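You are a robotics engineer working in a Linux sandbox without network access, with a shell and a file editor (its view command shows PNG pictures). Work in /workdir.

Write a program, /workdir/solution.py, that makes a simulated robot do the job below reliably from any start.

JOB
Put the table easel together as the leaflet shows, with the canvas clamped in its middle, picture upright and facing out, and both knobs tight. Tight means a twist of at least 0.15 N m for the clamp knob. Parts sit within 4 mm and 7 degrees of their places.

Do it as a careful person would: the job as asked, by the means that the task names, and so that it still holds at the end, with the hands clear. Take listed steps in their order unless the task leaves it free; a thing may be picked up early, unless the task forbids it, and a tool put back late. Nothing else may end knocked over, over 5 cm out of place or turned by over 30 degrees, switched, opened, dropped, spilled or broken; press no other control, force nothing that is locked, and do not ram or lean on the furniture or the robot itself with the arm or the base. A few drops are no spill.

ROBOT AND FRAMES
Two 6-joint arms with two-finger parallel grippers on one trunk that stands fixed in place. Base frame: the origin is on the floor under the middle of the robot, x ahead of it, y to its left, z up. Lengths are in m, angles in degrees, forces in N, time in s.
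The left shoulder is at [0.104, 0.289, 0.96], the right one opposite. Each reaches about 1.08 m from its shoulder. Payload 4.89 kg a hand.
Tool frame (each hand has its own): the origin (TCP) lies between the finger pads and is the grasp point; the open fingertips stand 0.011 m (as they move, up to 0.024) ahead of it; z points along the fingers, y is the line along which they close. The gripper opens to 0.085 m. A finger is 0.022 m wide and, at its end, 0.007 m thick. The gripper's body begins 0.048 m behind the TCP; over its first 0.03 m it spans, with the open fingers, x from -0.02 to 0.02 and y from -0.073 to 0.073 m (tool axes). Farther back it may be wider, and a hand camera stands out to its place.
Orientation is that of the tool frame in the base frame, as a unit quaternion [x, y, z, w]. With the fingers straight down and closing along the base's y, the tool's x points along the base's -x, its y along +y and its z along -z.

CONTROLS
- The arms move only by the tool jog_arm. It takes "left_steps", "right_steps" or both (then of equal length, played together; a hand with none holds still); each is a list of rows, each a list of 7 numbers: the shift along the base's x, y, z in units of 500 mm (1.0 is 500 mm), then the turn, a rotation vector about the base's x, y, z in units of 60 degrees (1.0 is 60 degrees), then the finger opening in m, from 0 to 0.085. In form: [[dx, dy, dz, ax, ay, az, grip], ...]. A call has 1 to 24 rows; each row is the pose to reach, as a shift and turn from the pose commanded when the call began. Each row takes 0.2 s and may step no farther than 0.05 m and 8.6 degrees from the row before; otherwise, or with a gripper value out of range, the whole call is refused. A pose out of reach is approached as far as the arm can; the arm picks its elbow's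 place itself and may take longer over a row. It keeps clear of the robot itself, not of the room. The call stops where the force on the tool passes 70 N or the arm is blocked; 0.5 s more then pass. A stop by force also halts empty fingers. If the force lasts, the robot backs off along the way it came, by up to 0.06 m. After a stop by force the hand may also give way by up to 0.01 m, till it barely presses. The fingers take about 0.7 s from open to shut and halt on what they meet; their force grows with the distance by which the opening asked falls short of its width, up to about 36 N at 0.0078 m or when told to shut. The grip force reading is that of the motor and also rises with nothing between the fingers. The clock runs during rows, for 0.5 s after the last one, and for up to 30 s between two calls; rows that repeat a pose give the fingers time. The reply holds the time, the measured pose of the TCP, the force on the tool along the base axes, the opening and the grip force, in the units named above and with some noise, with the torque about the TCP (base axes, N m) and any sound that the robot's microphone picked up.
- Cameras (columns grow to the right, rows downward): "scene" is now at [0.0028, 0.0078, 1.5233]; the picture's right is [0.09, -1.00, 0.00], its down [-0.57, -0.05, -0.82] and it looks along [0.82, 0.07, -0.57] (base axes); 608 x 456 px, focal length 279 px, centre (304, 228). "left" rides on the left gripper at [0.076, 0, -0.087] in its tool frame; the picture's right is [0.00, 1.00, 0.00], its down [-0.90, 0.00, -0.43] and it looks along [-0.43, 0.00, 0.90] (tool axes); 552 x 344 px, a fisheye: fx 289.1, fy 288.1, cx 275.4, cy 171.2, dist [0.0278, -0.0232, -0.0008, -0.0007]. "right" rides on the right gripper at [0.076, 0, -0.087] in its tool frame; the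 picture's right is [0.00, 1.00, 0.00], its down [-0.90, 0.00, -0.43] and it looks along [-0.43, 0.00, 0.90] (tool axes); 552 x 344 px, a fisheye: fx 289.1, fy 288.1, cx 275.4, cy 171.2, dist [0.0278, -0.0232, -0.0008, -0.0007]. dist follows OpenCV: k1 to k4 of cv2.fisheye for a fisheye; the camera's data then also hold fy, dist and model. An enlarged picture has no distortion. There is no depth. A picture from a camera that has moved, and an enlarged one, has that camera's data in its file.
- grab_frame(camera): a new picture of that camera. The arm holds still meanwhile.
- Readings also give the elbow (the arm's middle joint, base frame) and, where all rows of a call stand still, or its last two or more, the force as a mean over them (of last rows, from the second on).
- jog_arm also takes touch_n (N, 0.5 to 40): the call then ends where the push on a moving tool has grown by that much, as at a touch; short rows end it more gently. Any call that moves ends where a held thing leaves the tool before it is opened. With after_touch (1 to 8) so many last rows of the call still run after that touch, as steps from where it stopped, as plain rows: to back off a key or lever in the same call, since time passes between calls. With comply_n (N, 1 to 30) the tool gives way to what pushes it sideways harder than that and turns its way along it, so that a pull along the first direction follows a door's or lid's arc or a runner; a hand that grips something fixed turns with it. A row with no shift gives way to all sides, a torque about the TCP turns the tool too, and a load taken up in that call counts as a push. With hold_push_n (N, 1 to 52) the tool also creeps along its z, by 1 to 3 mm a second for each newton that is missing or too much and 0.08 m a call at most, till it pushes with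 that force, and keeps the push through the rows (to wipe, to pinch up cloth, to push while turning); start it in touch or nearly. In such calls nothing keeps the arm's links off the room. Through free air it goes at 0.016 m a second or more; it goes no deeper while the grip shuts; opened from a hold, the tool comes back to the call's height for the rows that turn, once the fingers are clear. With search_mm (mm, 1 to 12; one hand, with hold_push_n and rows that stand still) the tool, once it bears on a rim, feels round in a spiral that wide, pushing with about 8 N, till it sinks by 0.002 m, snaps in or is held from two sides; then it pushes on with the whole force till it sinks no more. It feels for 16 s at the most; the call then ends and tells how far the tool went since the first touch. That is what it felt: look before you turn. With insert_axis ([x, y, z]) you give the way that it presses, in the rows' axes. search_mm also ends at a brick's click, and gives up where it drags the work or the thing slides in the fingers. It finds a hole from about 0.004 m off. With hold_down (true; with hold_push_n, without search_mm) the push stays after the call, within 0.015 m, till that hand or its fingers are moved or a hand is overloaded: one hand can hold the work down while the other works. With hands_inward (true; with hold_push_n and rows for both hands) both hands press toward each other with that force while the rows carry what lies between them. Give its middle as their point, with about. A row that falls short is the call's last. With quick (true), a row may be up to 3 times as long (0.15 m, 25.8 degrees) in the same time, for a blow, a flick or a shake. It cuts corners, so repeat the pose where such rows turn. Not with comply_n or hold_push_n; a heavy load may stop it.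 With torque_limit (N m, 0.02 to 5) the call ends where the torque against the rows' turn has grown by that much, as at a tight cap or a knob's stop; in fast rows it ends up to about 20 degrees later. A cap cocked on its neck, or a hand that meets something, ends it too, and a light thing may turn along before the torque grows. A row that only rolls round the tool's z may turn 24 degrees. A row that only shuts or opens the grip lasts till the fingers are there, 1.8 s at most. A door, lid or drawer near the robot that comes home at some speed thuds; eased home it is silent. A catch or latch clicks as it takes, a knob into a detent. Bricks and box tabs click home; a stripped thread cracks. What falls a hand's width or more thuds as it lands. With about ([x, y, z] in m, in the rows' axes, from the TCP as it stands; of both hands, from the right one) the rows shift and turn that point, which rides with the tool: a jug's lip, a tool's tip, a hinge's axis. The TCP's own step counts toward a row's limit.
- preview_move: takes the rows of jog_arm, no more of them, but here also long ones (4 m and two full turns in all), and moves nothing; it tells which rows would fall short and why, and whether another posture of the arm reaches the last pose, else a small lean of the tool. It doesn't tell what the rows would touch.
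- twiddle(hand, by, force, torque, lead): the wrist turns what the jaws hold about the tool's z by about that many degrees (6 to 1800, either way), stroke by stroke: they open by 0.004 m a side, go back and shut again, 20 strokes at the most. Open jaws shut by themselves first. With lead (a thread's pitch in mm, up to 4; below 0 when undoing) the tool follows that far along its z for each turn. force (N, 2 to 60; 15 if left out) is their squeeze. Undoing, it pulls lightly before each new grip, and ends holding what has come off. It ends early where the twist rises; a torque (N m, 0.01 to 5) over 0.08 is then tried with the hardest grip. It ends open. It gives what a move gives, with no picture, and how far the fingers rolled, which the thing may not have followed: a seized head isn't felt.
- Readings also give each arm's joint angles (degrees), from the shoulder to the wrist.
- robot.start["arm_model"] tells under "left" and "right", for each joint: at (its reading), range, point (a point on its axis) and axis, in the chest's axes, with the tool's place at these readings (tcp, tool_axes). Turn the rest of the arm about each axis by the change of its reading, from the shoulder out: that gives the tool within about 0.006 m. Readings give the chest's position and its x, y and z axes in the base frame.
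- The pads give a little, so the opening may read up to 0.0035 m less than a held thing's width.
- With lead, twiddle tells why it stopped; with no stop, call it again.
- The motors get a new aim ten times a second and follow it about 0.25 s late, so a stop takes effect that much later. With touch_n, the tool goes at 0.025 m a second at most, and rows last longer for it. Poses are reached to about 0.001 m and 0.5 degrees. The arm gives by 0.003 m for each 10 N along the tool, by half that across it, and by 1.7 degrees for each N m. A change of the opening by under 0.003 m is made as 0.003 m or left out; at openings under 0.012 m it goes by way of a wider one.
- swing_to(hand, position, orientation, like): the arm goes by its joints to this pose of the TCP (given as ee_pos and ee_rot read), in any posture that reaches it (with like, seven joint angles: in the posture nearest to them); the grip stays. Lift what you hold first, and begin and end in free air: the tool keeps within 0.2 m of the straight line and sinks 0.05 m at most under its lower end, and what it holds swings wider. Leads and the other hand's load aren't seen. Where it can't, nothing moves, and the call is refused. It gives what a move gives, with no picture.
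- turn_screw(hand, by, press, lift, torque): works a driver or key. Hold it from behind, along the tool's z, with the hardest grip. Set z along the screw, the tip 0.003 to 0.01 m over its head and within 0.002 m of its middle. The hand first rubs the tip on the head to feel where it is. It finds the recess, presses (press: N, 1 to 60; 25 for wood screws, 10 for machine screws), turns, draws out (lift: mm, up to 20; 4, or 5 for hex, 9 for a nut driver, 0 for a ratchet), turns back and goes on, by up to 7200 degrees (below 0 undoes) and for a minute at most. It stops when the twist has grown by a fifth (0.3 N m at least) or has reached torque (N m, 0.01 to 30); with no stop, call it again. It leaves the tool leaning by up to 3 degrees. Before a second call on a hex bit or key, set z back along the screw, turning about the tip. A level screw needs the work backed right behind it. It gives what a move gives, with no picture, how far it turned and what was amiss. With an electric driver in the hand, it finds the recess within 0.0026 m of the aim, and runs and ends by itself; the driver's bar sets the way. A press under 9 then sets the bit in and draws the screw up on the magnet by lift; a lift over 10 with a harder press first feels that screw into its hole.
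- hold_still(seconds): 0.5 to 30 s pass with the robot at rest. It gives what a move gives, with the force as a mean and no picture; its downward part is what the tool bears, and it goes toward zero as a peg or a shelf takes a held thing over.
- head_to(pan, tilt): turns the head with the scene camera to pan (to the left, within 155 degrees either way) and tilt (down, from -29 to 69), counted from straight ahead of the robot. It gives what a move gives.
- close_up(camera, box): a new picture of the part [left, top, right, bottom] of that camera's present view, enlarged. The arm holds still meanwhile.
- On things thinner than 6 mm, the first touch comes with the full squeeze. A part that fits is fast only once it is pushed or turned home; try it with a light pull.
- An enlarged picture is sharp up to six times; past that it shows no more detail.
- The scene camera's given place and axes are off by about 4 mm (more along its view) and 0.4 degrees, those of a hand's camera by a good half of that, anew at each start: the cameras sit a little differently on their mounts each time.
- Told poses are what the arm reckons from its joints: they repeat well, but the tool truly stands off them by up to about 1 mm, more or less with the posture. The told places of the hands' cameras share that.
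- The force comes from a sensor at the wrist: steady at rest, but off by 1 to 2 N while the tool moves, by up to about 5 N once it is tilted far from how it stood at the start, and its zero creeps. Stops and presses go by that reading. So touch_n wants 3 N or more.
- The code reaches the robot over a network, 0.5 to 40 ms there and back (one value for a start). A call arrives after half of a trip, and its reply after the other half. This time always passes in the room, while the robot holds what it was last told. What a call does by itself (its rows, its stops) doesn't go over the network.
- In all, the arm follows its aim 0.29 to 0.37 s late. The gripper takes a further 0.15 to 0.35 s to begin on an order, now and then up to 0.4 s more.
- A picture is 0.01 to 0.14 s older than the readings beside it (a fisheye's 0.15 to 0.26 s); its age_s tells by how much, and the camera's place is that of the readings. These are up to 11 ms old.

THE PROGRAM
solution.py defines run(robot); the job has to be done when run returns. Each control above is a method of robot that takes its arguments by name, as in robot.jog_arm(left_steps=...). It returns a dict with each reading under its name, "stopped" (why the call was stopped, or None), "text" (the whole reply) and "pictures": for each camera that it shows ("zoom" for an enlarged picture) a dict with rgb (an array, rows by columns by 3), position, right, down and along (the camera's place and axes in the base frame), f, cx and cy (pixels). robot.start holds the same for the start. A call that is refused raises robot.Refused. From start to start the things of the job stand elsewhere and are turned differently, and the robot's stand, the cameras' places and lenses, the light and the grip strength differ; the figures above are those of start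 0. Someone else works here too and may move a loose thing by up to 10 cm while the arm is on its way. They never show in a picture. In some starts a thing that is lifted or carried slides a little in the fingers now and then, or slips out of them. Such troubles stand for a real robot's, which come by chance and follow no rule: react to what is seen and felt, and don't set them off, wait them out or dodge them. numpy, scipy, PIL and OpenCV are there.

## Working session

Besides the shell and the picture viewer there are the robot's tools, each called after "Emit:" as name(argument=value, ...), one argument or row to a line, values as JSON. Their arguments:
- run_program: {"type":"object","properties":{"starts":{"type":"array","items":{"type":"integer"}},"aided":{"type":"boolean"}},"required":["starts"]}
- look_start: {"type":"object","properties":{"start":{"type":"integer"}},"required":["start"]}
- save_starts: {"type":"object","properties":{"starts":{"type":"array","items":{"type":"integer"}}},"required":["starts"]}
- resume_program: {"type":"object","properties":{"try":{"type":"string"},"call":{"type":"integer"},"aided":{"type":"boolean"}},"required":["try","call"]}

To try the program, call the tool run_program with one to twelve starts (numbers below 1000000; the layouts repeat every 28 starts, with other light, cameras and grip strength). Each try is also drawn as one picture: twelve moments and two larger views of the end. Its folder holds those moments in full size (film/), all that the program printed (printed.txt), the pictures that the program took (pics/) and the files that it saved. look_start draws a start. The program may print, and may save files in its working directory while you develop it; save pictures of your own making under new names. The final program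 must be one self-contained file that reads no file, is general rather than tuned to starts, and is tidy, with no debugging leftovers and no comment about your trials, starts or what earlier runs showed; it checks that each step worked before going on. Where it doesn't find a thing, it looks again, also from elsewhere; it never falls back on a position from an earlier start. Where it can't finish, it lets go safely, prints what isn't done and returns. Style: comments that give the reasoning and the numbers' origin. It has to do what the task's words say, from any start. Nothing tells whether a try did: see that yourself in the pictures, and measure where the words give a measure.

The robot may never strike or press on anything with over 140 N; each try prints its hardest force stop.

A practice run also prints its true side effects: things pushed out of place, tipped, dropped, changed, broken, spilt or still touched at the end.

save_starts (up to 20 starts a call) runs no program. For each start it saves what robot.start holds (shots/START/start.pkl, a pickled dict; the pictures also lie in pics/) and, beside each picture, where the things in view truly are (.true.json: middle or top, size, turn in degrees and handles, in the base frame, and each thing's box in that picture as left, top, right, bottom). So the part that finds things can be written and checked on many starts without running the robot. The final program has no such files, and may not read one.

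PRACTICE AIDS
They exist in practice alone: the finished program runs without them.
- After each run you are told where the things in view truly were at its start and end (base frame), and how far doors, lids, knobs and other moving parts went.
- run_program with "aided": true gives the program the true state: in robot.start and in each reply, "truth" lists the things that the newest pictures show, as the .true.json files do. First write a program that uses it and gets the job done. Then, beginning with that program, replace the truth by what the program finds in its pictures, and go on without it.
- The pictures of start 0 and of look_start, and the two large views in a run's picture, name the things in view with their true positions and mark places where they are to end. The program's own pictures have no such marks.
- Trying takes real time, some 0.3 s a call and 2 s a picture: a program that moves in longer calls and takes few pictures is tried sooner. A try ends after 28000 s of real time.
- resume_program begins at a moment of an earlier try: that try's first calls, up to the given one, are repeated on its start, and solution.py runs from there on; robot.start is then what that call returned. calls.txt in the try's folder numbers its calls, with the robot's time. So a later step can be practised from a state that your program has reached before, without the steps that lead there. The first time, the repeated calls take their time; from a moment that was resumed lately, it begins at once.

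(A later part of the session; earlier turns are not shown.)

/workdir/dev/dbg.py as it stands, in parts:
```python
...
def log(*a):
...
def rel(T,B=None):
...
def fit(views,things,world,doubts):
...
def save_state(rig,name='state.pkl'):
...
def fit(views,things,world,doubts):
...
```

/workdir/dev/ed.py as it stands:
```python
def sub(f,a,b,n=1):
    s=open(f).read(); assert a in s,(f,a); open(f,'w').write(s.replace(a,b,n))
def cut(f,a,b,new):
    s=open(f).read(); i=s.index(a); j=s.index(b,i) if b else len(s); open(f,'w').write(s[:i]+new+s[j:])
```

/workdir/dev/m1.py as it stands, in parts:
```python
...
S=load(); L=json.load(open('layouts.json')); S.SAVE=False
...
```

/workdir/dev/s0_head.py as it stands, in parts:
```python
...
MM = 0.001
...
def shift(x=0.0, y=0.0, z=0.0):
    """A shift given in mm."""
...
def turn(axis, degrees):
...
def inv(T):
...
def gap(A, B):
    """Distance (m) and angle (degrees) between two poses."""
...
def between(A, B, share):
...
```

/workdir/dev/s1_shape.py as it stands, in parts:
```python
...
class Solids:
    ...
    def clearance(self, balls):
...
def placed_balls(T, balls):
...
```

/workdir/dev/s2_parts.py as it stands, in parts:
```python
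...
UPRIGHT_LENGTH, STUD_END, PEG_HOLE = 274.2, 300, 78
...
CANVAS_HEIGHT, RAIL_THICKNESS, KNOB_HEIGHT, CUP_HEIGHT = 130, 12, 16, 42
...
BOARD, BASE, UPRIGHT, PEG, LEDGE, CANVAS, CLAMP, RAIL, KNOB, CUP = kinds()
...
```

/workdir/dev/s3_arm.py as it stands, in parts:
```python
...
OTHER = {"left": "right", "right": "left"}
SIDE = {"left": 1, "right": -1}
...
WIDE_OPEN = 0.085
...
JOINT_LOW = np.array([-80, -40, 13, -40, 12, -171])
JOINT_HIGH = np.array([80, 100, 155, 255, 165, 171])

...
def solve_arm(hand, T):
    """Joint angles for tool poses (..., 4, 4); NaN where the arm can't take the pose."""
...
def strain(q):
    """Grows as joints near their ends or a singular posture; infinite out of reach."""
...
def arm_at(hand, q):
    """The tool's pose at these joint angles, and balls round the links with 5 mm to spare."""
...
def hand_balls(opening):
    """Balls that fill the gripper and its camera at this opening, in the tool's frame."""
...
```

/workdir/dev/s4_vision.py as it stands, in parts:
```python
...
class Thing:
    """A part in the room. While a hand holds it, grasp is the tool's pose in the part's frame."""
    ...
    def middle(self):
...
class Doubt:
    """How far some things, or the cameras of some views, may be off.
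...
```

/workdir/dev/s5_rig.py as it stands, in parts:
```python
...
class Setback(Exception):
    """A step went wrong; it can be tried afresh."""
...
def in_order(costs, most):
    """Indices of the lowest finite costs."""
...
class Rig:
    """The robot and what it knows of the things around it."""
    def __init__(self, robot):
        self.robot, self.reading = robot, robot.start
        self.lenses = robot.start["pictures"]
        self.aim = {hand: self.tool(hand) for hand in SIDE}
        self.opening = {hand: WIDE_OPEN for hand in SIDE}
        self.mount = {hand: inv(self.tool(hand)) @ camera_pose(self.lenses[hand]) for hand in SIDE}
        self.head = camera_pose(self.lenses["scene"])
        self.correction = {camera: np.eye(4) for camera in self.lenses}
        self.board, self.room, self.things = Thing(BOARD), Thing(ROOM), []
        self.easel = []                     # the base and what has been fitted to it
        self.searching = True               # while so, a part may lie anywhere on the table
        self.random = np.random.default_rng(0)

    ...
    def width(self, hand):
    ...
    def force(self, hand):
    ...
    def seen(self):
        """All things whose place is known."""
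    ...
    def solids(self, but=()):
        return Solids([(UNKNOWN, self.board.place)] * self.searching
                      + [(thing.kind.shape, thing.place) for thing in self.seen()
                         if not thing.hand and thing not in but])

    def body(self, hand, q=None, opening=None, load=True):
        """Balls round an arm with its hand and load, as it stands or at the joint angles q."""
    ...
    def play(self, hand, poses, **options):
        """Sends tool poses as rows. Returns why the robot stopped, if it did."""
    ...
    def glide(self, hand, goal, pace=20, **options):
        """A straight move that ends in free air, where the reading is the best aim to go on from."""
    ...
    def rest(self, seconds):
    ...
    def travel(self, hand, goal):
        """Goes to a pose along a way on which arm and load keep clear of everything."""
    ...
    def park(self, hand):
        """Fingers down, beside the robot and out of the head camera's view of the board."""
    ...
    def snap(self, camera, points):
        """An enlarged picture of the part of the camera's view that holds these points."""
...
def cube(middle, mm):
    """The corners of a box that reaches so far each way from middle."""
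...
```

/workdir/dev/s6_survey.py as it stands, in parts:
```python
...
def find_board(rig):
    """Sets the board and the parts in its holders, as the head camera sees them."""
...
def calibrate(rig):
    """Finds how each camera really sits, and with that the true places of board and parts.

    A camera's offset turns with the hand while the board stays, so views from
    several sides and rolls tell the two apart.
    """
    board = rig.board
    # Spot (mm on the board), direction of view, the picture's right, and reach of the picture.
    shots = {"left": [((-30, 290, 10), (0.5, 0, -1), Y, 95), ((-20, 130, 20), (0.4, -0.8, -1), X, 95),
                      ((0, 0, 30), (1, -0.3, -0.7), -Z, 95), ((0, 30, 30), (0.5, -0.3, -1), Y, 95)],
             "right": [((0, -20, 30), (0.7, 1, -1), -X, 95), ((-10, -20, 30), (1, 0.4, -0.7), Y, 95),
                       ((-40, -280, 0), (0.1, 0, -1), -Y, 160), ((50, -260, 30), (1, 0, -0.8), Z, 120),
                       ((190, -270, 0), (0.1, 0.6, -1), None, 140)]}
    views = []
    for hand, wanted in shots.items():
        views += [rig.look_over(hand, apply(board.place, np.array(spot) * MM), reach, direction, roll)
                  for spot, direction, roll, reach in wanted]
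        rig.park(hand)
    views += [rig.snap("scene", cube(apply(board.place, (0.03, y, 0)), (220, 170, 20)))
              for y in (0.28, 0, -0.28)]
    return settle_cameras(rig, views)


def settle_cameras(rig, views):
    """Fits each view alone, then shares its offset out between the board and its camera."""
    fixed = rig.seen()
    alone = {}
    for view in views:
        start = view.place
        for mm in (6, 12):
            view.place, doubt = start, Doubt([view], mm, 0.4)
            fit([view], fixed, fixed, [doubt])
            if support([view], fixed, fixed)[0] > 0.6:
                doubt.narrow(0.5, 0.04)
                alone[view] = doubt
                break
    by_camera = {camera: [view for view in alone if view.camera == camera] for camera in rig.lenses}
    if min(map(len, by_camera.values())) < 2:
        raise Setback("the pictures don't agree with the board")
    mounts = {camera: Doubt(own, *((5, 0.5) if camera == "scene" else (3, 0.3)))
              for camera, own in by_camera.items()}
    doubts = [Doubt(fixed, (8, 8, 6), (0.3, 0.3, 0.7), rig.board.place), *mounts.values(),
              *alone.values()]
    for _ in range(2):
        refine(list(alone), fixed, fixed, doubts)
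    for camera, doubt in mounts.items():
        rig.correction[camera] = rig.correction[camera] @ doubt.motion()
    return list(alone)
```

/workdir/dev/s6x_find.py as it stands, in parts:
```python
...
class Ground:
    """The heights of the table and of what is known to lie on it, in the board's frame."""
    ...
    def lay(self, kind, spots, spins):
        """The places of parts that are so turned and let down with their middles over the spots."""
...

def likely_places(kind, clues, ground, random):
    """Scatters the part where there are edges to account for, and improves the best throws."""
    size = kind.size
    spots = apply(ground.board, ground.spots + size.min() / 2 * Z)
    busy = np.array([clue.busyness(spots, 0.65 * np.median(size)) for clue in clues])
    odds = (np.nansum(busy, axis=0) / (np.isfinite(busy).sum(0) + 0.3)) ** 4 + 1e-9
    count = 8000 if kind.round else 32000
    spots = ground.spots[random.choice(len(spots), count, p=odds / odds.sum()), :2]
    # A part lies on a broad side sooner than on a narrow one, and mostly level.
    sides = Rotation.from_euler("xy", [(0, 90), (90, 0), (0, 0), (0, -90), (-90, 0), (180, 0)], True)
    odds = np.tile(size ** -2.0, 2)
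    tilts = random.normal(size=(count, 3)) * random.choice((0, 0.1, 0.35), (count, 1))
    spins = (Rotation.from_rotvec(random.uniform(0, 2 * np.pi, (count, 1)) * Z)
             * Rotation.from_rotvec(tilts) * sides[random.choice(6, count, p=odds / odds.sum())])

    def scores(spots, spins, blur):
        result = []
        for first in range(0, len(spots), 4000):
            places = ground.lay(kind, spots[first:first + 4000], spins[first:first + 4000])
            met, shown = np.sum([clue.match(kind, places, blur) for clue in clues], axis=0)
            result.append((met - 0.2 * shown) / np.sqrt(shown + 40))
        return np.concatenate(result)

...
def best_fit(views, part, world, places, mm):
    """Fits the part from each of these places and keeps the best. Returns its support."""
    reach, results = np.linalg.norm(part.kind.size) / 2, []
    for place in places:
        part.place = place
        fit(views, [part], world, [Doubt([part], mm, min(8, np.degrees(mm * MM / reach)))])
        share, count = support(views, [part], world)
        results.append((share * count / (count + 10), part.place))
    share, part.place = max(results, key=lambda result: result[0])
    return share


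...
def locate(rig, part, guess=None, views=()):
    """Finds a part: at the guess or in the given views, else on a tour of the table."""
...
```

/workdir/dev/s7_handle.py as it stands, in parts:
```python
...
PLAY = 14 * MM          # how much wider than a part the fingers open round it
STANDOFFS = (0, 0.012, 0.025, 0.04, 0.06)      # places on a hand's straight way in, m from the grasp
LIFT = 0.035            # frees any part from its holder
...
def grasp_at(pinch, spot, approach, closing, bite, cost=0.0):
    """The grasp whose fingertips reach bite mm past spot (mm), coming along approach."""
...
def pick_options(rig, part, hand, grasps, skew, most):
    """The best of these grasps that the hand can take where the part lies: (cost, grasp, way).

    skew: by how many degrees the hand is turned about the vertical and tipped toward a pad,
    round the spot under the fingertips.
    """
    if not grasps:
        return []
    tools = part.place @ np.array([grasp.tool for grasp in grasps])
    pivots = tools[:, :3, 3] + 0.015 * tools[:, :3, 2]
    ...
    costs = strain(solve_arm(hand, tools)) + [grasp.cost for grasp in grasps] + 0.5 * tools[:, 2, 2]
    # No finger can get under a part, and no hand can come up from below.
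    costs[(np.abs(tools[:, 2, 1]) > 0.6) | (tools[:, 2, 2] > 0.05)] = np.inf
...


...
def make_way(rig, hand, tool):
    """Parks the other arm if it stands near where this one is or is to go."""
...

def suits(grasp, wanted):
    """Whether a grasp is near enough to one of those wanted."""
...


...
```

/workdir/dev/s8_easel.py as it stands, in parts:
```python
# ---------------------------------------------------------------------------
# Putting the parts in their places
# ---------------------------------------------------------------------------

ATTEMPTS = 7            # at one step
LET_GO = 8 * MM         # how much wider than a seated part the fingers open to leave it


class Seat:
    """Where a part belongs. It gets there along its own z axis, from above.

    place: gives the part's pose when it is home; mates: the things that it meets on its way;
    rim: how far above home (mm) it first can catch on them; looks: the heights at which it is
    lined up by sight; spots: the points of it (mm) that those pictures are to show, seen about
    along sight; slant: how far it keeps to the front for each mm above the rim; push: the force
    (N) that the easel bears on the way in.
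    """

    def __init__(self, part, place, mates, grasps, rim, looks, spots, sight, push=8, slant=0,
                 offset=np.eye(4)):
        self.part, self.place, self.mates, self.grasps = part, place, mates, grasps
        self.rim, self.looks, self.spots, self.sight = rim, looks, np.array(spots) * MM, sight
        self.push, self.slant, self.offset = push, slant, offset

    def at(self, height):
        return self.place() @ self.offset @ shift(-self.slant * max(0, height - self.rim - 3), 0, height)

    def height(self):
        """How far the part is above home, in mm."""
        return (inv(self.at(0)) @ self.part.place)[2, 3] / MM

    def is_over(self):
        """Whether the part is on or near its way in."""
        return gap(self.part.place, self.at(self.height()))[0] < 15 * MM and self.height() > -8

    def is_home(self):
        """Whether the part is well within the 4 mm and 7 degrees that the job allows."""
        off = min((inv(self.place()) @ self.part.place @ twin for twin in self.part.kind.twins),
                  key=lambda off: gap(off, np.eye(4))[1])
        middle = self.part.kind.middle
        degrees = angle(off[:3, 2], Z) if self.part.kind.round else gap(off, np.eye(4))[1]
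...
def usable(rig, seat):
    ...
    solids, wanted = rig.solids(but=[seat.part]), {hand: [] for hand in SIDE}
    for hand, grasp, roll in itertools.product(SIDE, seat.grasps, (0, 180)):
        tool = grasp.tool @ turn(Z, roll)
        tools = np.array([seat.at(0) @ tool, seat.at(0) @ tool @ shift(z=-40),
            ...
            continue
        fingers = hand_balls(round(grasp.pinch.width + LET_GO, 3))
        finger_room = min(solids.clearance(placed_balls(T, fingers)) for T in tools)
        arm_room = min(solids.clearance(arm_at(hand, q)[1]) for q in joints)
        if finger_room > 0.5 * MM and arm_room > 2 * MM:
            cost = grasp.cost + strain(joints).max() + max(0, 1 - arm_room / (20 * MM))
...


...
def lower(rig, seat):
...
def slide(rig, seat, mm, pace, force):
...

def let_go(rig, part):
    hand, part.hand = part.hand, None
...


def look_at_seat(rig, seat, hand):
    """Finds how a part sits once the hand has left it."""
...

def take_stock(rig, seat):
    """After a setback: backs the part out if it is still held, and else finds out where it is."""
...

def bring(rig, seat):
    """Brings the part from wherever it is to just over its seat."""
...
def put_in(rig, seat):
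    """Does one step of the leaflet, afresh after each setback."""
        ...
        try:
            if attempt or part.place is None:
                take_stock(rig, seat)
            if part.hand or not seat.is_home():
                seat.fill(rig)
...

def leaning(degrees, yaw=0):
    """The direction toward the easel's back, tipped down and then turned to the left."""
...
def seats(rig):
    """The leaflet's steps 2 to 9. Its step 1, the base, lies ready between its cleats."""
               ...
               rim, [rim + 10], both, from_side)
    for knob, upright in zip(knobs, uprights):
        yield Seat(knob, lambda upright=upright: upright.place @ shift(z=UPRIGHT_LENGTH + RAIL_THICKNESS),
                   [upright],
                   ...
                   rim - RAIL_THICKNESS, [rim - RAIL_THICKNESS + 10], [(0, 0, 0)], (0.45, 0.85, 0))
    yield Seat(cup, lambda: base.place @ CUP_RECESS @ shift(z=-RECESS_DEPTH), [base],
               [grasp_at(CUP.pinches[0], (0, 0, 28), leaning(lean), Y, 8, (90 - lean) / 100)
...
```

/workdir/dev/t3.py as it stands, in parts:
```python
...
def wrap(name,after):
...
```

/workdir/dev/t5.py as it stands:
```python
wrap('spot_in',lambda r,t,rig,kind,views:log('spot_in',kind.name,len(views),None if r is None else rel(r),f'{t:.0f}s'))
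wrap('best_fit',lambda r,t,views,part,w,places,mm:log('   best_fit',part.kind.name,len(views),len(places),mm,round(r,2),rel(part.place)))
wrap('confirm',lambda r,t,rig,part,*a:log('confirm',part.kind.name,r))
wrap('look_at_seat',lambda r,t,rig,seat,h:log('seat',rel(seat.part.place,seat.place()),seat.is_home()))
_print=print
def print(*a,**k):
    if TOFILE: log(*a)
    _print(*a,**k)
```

View /workdir/pics/m.png

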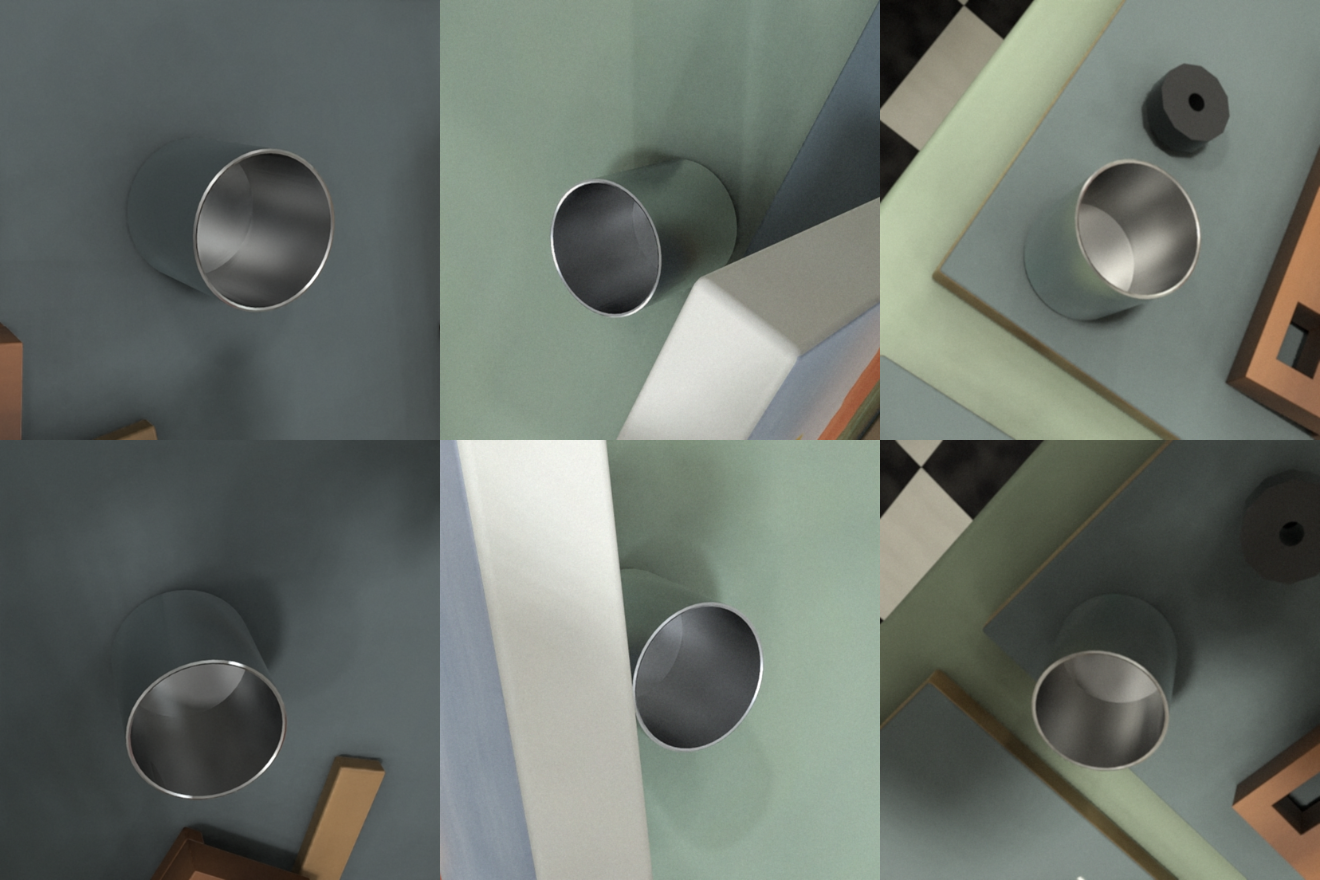

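```bash
cd /workdir/dev; cat > /tmp/e.py <<'EOF'
from ed import *
sub('s6x_find.py','''        results.append((share * count / (count + 10), part.place))
    share, part.place = max(results, key=lambda result: result[0])
''','''        # A third of any edge points meet something by chance; only the rest are evidence.
        results.append(((share - 0.35) * count, share * count / (count + 10), part.place))
    _, share, part.place = max(results, key=lambda result: result[0])
''')
sub('s3_arm.py','255, 165, 171','255, 161, 171')
sub('s5_rig.py','''        self.searching = True ''','''        self.whim = 0                       # grows with each setback, so that other grasps get a turn
        self.searching = True ''')
sub('s7_handle.py','''    # No finger can get under''','''    costs += rig.whim * rig.random.random(len(costs))
    # No finger can get under''')
sub('s7_handle.py','''def suits(grasp''','''def set_down(rig, part):
    """Lays a held part down on a free patch of the board, as flat as the grasp allows."""
    hand, kind, count = part.hand, part.kind, 6000
    ground = Ground(rig.board.place, [thing for thing in rig.seen() if thing is not part])
    spots = rig.random.uniform((-0.1, -0.33), (0.05, 0.3), (count, 2))
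    places = ground.lay(kind, spots, lying_spins(kind, count, rig.random))
    tools = places @ part.grasp.tool
    above = shift(z=30) @ tools
    heights = (places[:, :3, :3] @ kind.middle + places[:, :3, 3])[:, 2]
    costs = strain(solve_arm(hand, tools)) + strain(solve_arm(hand, above)) + 200 * heights
    solids, others = rig.solids(), rig.solids(but=[rig.board, rig.room])
    for i in in_order(costs, count):
        if (solids.clearance(rig.body(hand, solve_arm(hand, tools[i]), WIDE_OPEN, load=False)) > 0
                and others.clearance(placed_balls(places[i], kind.balls)) > 25 * MM):
            make_way(rig, hand, above[i])
            rig.travel(hand, above[i])
            rig.glide(hand, shift(z=-10) @ tools[i], 2, touch_n=4)
            return let_go(rig, part)
    raise Setback(f"no room to lay the {kind.name} down")


def let_go(rig, part):
    hand, part.hand, part.rested = part.hand, None, part.place
    open_and_leave(rig, hand)


def open_and_leave(rig, hand):
    rig.set_fingers(hand, rig.width(hand) + LET_GO)
    rig.glide(hand, rig.aim[hand] @ shift(z=-40), 8)


def suits(grasp''')
sub('s7_handle.py','''STANDOFFS = (0,''','''LET_GO = 8 * MM         # ... and to leave it
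STANDOFFS = (0,''')
sub('s8_easel.py','''LET_GO = 8 * MM         # how much wider than a seated part the fingers open to leave it
''','')
cut('s8_easel.py','def let_go','def look_at_seat','')
cut('s6x_find.py','''    # A part lies on a broad side''','''    def scores''','''    spins = lying_spins(kind, count, random)

''')
sub('s6x_find.py','''def likely_places(''','''def lying_spins(kind, count, random):
    """Ways for a part to lie: on a broad side sooner than on a narrow one, and mostly level."""
    sides = Rotation.from_euler("xy", [(0, 90), (90, 0), (0, 0), (0, -90), (-90, 0), (180, 0)], True)
    odds = np.tile(kind.size ** -2.0, 2)
    tilts = random.normal(size=(count, 3)) * random.choice((0, 0.1, 0.35), (count, 1))
    return (Rotation.from_rotvec(random.uniform(0, 2 * np.pi, (count, 1)) * Z)
            * Rotation.from_rotvec(tilts) * sides[random.choice(6, count, p=odds / odds.sum())])


def likely_places(''')
cut('s8_easel.py','def take_stock','def bring','''def take_stock(rig, seat, start_over):
    """After a setback: backs the part out if it is still held, and else finds out where it is."""
    part = seat.part
    with contextlib.suppress(Setback):
        rig.rest(1.5)                       # fingers that have lost their part need time to shut
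    if part.hand:
        if seat.is_over() and seat.height() < seat.looks[0]:
            slide(rig, seat, seat.height() - seat.looks[0], 3, 8)
        if not start_over or part.kind is CANVAS:       # laid flat, the canvas can't be taken again
            return
        set_down(rig, part)
    if part.place is not None:
        part.place = seat.place() if seat.is_over() and seat.height() < seat.rim else part.rested
    clear_away(rig)
    guess = part.place
    locate(rig, part, guess)
    if part.place is None:
        raise Setback(f"the {part.kind.name} wasn't found")
    if guess is not None and gap(guess, part.place)[0] > 10 * MM:
        # Whatever lay along its way may have been pushed aside.
        trail = np.vstack([placed_balls(between(guess, part.place, share), part.kind.balls)
                           for share in np.linspace(0, 1, 6)])
        for other in [thing for thing in rig.things if thing is not part and thing not in rig.easel]:
            if (other.place is not None
                    and other.kind.solids.clearance(placed_balls(inv(other.place), trail)) < 3 * MM):
                locate(rig, other, other.place)


def clear_away(rig):
    for hand in SIDE:
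        if not rig.opening[hand]:
            open_and_leave(rig, hand)
        rig.park(hand)


''')
sub('s8_easel.py','''            if attempt or part.place is None:
                take_stock(rig, seat)
''','''            rig.whim = 0.4 * max(0, attempt - 1)
            if attempt or part.place is None:
                take_stock(rig, seat, start_over=attempt in (3, 6))
''')
sub('s8_easel.py','ATTEMPTS = 7 ','ATTEMPTS = 9 ')
sub('s8_easel.py','''    """

    def __init__(self, part, place, mates''','''    """

    ways = list(itertools.product(SIDE, (0, 180)))      # hands, and their rolls on the grasps

    def __init__(self, part, place, mates''')
sub('s8_easel.py','''    for hand, grasp, roll in itertools.product(SIDE, seat.grasps, (0, 180)):
''','''    for (hand, roll), grasp in itertools.product(seat.ways, seat.grasps):
''')
sub('s8_easel.py','''def leaning(degrees''','''# ---------------------------------------------------------------------------
# The knobs. No arm reaches over the studs, so the wrist can't roll them on: the
# hand comes from the front and swings about the stud, stroke by stroke.
# ---------------------------------------------------------------------------

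THREAD_START = 6.8      # so far over the rail (mm) a knob that is slipped on meets the thread
THREAD_TURNS = 6        # from there to the rail
PITCH = 1               # mm
# Once a knob bears, its twist grows by 0.011 N m a degree, and one difference of
# readings is unsure by 0.06 N m. So two short strokes running that each end over
# TIGHT leave it at 0.3 to 0.6 N m, safely over the 0.15 that are asked for.
SHORT_STROKE, TIGHT = 18, 0.2


class Stud(Seat):
    """A knob's seat. Heights count from the start of the thread."""

    ways = [("left", 0)]        # that arm reaches farther round; from below, its camera sees the hole
    tight = False

    def is_home(self):
        return self.tight and super().is_home()

    def fill(self, rig):
        knob, hand = self.part, self.ways[0][0]
        if knob.hand or not self.is_over() or self.height() > self.rim - 3:
            bring(rig, self)
            lower(rig, self)
            # The first stroke is made while the hand still holds the knob square to the stud.
            rig.park(OTHER[hand])
            low, _ = sweep(rig, self, hand, knob.grasp.tool)
            swing(rig, hand, self.place(), low, low / 360 * PITCH)
            let_go(rig, knob)
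        self.tight = screw_down(rig, self, hand)
        open_and_leave(rig, hand)
        look_at_seat(rig, self, hand)
        if not self.is_home():
            raise Setback("a knob didn't get tight on the rail")


def sweep(rig, seat, hand, tool):
    """Between which turns about the stud (degrees) the hand is free with this grasp."""
    solids = rig.solids(but=[seat.part])
    balls = hand_balls(round(KNOB.pinches[0].width + LET_GO, 3)).copy()
    balls[:, 3] += 0.07 * np.linalg.norm(balls[:, :3], axis=1)      # a swinging wrist cuts corners

    def free(yaw):
        at = seat.place() @ turn(Z, yaw) @ tool
        q = solve_arm(hand, at)
        return (strain(q) < 0.6 and solids.clearance(placed_balls(at, balls)) > 0
                and solids.clearance(arm_at(hand, q)[1]) > 10 * MM)
    return [way * max(itertools.takewhile(lambda far: free(way * far), range(0, 95, 5)), default=0)
            for way in (-1, 1)]


def swing(rig, hand, axis, degrees, mm):
    """Turns the tool about the z axis of a pose while it moves so far along it."""
    shares = np.linspace(0, 1, int(abs(degrees) / 8.4) + 2)
    rows = [axis @ turn(Z, degrees * share) @ shift(z=mm * share) @ inv(axis) @ rig.aim[hand]
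            for share in [*shares[1:], 1]]
    if rig.play(hand, rows):
        raise Setback("a stroke at a knob was stopped")


def height_on_stud(rig, seat, hand):
    """How far over the rail the knob is seen, in mm."""
    knob, upright = seat.part, seat.mates[0]
    view = rig.snap(hand, cube(knob.middle(), 35))
    axis = upright.place
    fit([view], [upright, knob], rig.seen(), [Doubt([view], 1, 0.1),
                                              Doubt([knob], (0.3, 0.3, 1.5), (1, 1, 0.01), knob.place)])
    return (inv(seat.place()) @ knob.place)[2, 3] / MM


def screw_down(rig, seat, hand):
    """Strokes a knob that is on its stud until it is tight. False if it never gets so."""
    knob, axis = seat.part, seat.place()
    grasp, (low, high) = max(((grasp, sweep(rig, seat, hand, grasp.tool)) for grasp in seat.grasps),
                             key=lambda option: np.ptp(option[1]) - 50 * option[0].cost)
    opening = grasp.pinch.width + LET_GO
    height = (inv(axis) @ knob.place)[2, 3] / MM
    to_go = min(height / PITCH, THREAD_TURNS - 0.2) * 360
    rig.set_fingers(hand, opening)
    rig.travel(hand, axis @ shift(z=height) @ grasp.tool @ shift(z=-40))
    rig.glide(hand, axis @ shift(z=height) @ grasp.tool, 5)

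    def twist_read():
        return np.dot(rig.reading[hand + "_ft_torque"], axis[:3, 2])

    yaw = firm = 0
    for stroke in range(70):
        # Long strokes till a quarter turn is left, then short ones.
        span = np.clip(to_go - 90, SHORT_STROKE, high - low)
        start = np.clip(span / 2, low + span, high)
        swing(rig, hand, axis, start - yaw, max(0, to_go / 360 * PITCH) - height)
        height = max(0, to_go / 360 * PITCH)
        if stroke % 6 == 5:                 # a thread may catch late, and pads may slip
            knob.place = axis @ shift(z=height)
            to_go = max(to_go, (height_on_stud(rig, seat, hand) - 0.4) / PITCH * 360)
        rig.set_fingers(hand, 0)
        if abs(rig.width(hand) - grasp.pinch.width) > 4 * MM:
            raise Setback("a knob isn't on its stud")
        sink = min(height, span / 360 * PITCH)
        swing(rig, hand, axis, -span, -sink)
        yaw, height, to_go = start - span, height - sink, to_go - span
        # The sensor's zero changes with the hand's pose, so it is read again there, unloaded.
        loaded = twist_read()
        rig.set_fingers(hand, opening)
        firm = firm + 1 if loaded - twist_read() > TIGHT else 0
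        if firm == 2:
            return True
    return False


# ---------------------------------------------------------------------------
# The job
# ---------------------------------------------------------------------------

def leaning(degrees''')
sub('s8_easel.py','''    axis = upright.place
''','')
cut('s8_easel.py','''        yield Seat(knob,''','''    yield Seat(cup''','''        yield Stud(knob, lambda upright=upright: upright.place @ shift(z=UPRIGHT_LENGTH + RAIL_THICKNESS),
                   [upright],
                   [grasp_at(KNOB.pinches[0], (0, 0, 16), leaning(lean), Y, 8, lean / 100)
                    for lean in (8, 20, 35)],
                   rim, [rim + 6], [(0, 0, 0)], (0.15, 1, 0), push=3, offset=shift(z=THREAD_START))
''')
sub('s8_easel.py','''    for knob, upright in zip(knobs''','''    rim -= RAIL_THICKNESS + THREAD_START
    for knob, upright in zip(knobs''')
open('s8_easel.py','a').write('''

def survey(rig):
    """Finds the board, the parts in its holders and the four that lie loose."""
    for attempt in range(3):
        try:
            find_board(rig)
            views = calibrate(rig)
            break
        except Setback:
            if attempt == 2:
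                raise
    for kind in (CLAMP, CUP, KNOB, KNOB):
        rig.things.append(Thing(kind))
        with contextlib.suppress(Setback):              # it is looked for again when it is due
            locate(rig, rig.things[-1], views=views)
    rig.searching = False


def run(robot):
    rig = Rig(robot)
    try:
        survey(rig)
        for seat in seats(rig):
            put_in(rig, seat)
        print("The easel is put together, and both knobs are tight.")
    except (Setback, robot.Refused) as trouble:
        left = ", ".join(thing.kind.name for thing in rig.things if thing not in rig.easel)
        print(f"Not finished: {trouble}. Still to be fitted: {left or 'all parts'}.")
    with contextlib.suppress(Setback, robot.Refused):
        for thing in rig.things:
            if thing.hand:
                set_down(rig, thing)
        if rig.things:
            clear_away(rig)
''')
sub('s6_survey.py','''    return settle_cameras(rig, views)
''','''    settle_cameras(rig, views)
    return views[6:9] + views[-1:]
''')
sub('s6_survey.py','''    return list(alone)
''','')
sub('s6_survey.py','''    several sides and rolls tell the two apart.
''','''    several sides and rolls tell the two apart. Returns the views of the board's free half.
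''')
sub('s5_rig.py','''for thing in self.seen()
                         if not thing.hand''','''for thing in self.seen()
                         if not thing.hand''')
EOF
PYTHONPATH=. python3 /tmp/e.py; cat >> t5.py <<'EOF'
wrap('sweep',lambda r,t,*a:log('  sweep',r))
wrap('height_on_stud',lambda r,t,rig,seat,h:log('  on stud',round(r,2)))
_tw=[0]
def _sw(r,t,rig,hand,axis,deg,mm):
    if deg<0: _tw[0]=(round(deg),np.dot(rig.reading[hand+'_ft_torque'],axis[:3,2]),axis,rig.force(hand))
wrap('swing',_sw)
_sf=Rig.set_fingers
def set_fingers(self,hand,o):
    _sf(self,hand,o)
    if _tw[0] and o>0:
        d,t,axis,F=_tw[0]; log('  stroke',d,round(t-np.dot(self.reading[hand+'_ft_torque'],axis[:3,2]),2),((F-self.force(hand))@axis[:3,:3]).round(1)); _tw[0]=0
Rig.set_fingers=set_fingers
_k=[0]
def _pi(r,t,rig,seat):
    log('DONE',seat.part.kind.name,f'cpu {t:.0f}')
    if SAVE: save_state(rig,f'state{_k[0]}.pkl')
    _k[0]+=1
wrap('put_in',_pi)
wrap('survey',lambda r,t,rig:save_state(rig))
wrap('set_down',lambda r,t,rig,p:log('set_down',rel(p.place)))
EOF
python3 - <<'EOF'
import re
s=open('/workdir/dev/mock.py').read()
s+='''    S.height_on_stud=lambda *a:0
    if not hasattr(S,'_swing0'): S._swing0=S.swing
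    def swing(rig,hand,axis,deg,mm):
        m.w[hand]=S.KNOB.pinches[0].width; S._swing0(rig,hand,axis,deg,mm)
        m.turned=getattr(m,'turned',0)+max(0,-deg)
        if deg<0 and m.turned>2200: rig.reading=dict(rig.reading,**{hand+'_ft_torque':[0,0,.4]})
    S.swing=swing
    if not hasattr(S,'_leave0'): S._leave0=S.open_and_leave
    def leave(rig,hand): m.turned=0; S._leave0(rig,hand)
    S.open_and_leave=leave
'''
open('/workdir/dev/mock.py','w').write(s)
EOF
python3 build.py dbg.py t3.py t5.py; python3 m1.py -v -f7 0 2>&1 | grep -v "carry\|slide\|see_held\|joint\|stroke" | cut -c1-170 | tail -50
```

```text
[4s c2] == usable canvas {'left': [0.0, 0.0, 0.0, 0.0, 0.13, 0.13, 0.2, 0.2], 'right': [0.01, 0.01, 0.21, 0.21, 0.44, 0.44, 0.54, 0.54]} 0.2s
[4s c2] == usable top rail {'left': [0.0, 0.0], 'right': []} 0.0s
[4s c2] pick ('left', np.float64(0.022), '[-0.   -0.   26.17] r[-127.28 -127.28   -0.  ]', array([0., 0., 1.]), 'skew', 0, 'passes', 2) 2.3s
[8s c4] see_lying True [-30. 365.   0.] r[ 0.  0. 90.]
[13s c7] take True left 0.021999999999999967 0.1 [0. 0. 0.] r[0. 0. 0.]
[34s c18] take True right 0.012000000000000033 0.0 [0. 0. 0.] r[0. 0. 0.]
[37s c20] handed to right [-107.75 -201.89   96.15] r[-44.24 -15.23 -18.95]
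[57s c27] take True left 0.012000000000000033 0.1 [ 0.  0. -0.] r[ 0. -0.  0.]
[59s c29] handed to left [ -88.81 -169.05  107.09] r[ -9.83  22.43 -56.86]
[92s c47] seat [0. 0. 0.] r[0. 0. 0.] True
[92s c47] DONE top rail cpu 7
[92s c47] == usable knob {'left': [0.08, 0.2, 0.35], 'right': []} 0.0s
[92s c47] pick ('left', 0.028, '[ 4.06 15.14 18.2 ] r[ 86.81  66.61 -75.46]', array([0., 0., 1.]), 'skew', 0, 'passes', 0) 0.0s
[102s c51] see_lying True [-148. -304.    0.] r[  0.   0. 104.]
[107s c54] take True left 0.0275 0.1 [-0. -0.  0.] r[ 0.  0. -0.]
[133s c65]   sweep [-45, 40]
[137s c68]   sweep [-45, 40]
[137s c68]   sweep [-65, 55]
[137s c68]   sweep [-75, 55]
[342s c191] seat [0. 0. 0.] r[0. 0. 0.] True
[342s c191] DONE knob cpu 5
[342s c191] == usable knob {'left': [0.08, 0.2, 0.35], 'right': []} 0.0s
[342s c191] pick ('left', 0.028, '[-14.37  -3.85  21.41] r[-14.39 109.28  10.07]', array([0., 0., 1.]), 'skew', 0, 'passes', 0) 0.0s
[348s c196] see_lying True [-120. -150.    0.] r[0. 0. 0.]
[353s c199] take True left 0.0275 0.1 [-0. -0.  0.] r[ 0. -0. -0.]
[381s c212]   sweep [-90, 60]
[385s c214] MOCK out of range left [101.19 101.2  346.53] r[ 80.25  90.73 -67.34]
[385s c214] MOCK out of range left [101.58 107.46 348.77] r[ 80.25  90.73 -67.34]
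[385s c214] MOCK out of range left [101.58 107.46 348.77] r[ 80.25  90.73 -67.34]
[385s c214] MOCK out of range left [101.58 107.46 348.77] r[ 80.25  90.73 -67.34]
[387s c215]   sweep [-60, 40]
[387s c215]   sweep [-90, 60]
[387s c215]   sweep [-90, 70]
[387s c215] MOCK out of range left [101.58 107.46 348.77] r[ 80.25  90.73 -67.34]
[589s c328] seat [0. 0. 0.] r[0. 0. 0.] True
[589s c328] DONE knob cpu 7
[589s c328] == usable cup {'left': [0.0, 0.2, 0.4, 0.55], 'right': [0.2, 0.2, 0.4, 0.4, 0.55, 0.62]} 0.0s
[589s c328] pick ('left', 0.04, '[-0.    0.   42.55] r[109.58 142.8   -0.  ]', array([0., 0., 1.]), 'skew', 0, 'passes', 0) 0.0s
[597s c333] see_lying True [ -48. -193.    0.] r[  0.   0. -65.]
[602s c336] take True left 0.04 0.1 [0. 0. 0.] r[ 0. -0.  0.]
[630s c349] seat [0. 0. 0.] r[0. 0. 0.] True
[630s c349] DONE cup cpu 3
[630s c349] OK 0 cpu 23
```

```bash
cd /workdir/dev; cat > /tmp/e.py <<'EOF'
from ed import *
open('s3_arm.py','a').write('''

def padded(balls, share):
    """The hand's balls with room to spare, the more the farther they are from the TCP."""
    return np.column_stack([balls[:, :3], balls[:, 3] + share * np.linalg.norm(balls[:, :3], axis=1)])
''')
sub('s8_easel.py','''    balls = hand_balls(round(KNOB.pinches[0].width + LET_GO, 3)).copy()
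    balls[:, 3] += 0.07 * np.linalg.norm(balls[:, :3], axis=1)      # a swinging wrist cuts corners
''','''    balls = padded(hand_balls(KNOB.pinches[0].width + LET_GO), 0.07)    # a swinging wrist cuts corners
''')
sub('s8_easel.py','''        q = solve_arm(hand, at)
        return (strain(q) < 0.6 and solids.clearance(placed_balls(at, balls)) > 0
                and solids.clearance(arm_at(hand, q)[1]) > 10 * MM)
''','''        q, drawn_back = solve_arm(hand, np.array([at, at @ shift(z=-40)]))
        return (strain(q) < 0.6 and strain(drawn_back) < 1.5
                and solids.clearance(placed_balls(at, balls)) > 0
                and solids.clearance(arm_at(hand, q)[1]) > 10 * MM)
''')
sub('s8_easel.py','''            low, _ = sweep(rig, self, hand, knob.grasp.tool)
''','''            low = max(-55, sweep(rig, self, hand, knob.grasp.tool)[0])
''')
sub('s8_easel.py','''        fingers = hand_balls(round(grasp.pinch.width + LET_GO, 3))
''','''        fingers = padded(hand_balls(grasp.pinch.width + LET_GO), 0.035)
''')
sub('s8_easel.py','if finger_room > 0.5 * MM and','if finger_room > 0 and')
EOF
PYTHONPATH=. python3 /tmp/e.py; python3 build.py dbg.py t3.py t5.py; (python3 m1.py 0 2 4 6 8 10 12 14 16 18 20 22 24 26 > /tmp/m_a.txt 2>&1 &  python3 m1.py 1 3 5 7 9 11 13 15 17 19 21 23 25 27 > /tmp/m_b.txt 2>&1; wait) ; cat /tmp/m_a.txt /tmp/m_b.txt
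```

```text
Still running in the background as job /tmp/bash_jobs.1000/c5e1c5288254 (pid 4327).
```

```bash
cat /tmp/bash_jobs.1000/c5e1c5288254/rc 2>/dev/null; grep -E "^(OK|FAIL|MOCK)" /tmp/m_a.txt /tmp/m_b.txt | cut -c1-220; ps aux | grep m1.py | head; cd /workdir/dev; wc -l s*.py dbg.py t3.py t5.py
```

```text
agent     4360  0.0  0.0   4320  2652 ?        S    14:54   0:00 grep m1.py
    82 s0_head.py
   142 s1_shape.py
   164 s2_parts.py
    98 s3_arm.py
   231 s4_vision.py
   275 s5_rig.py
   105 s6_survey.py
   236 s6x_find.py
   350 s7_handle.py
   461 s8_easel.py
    93 dbg.py
    35 t3.py
    28 t5.py
  2300 total
```

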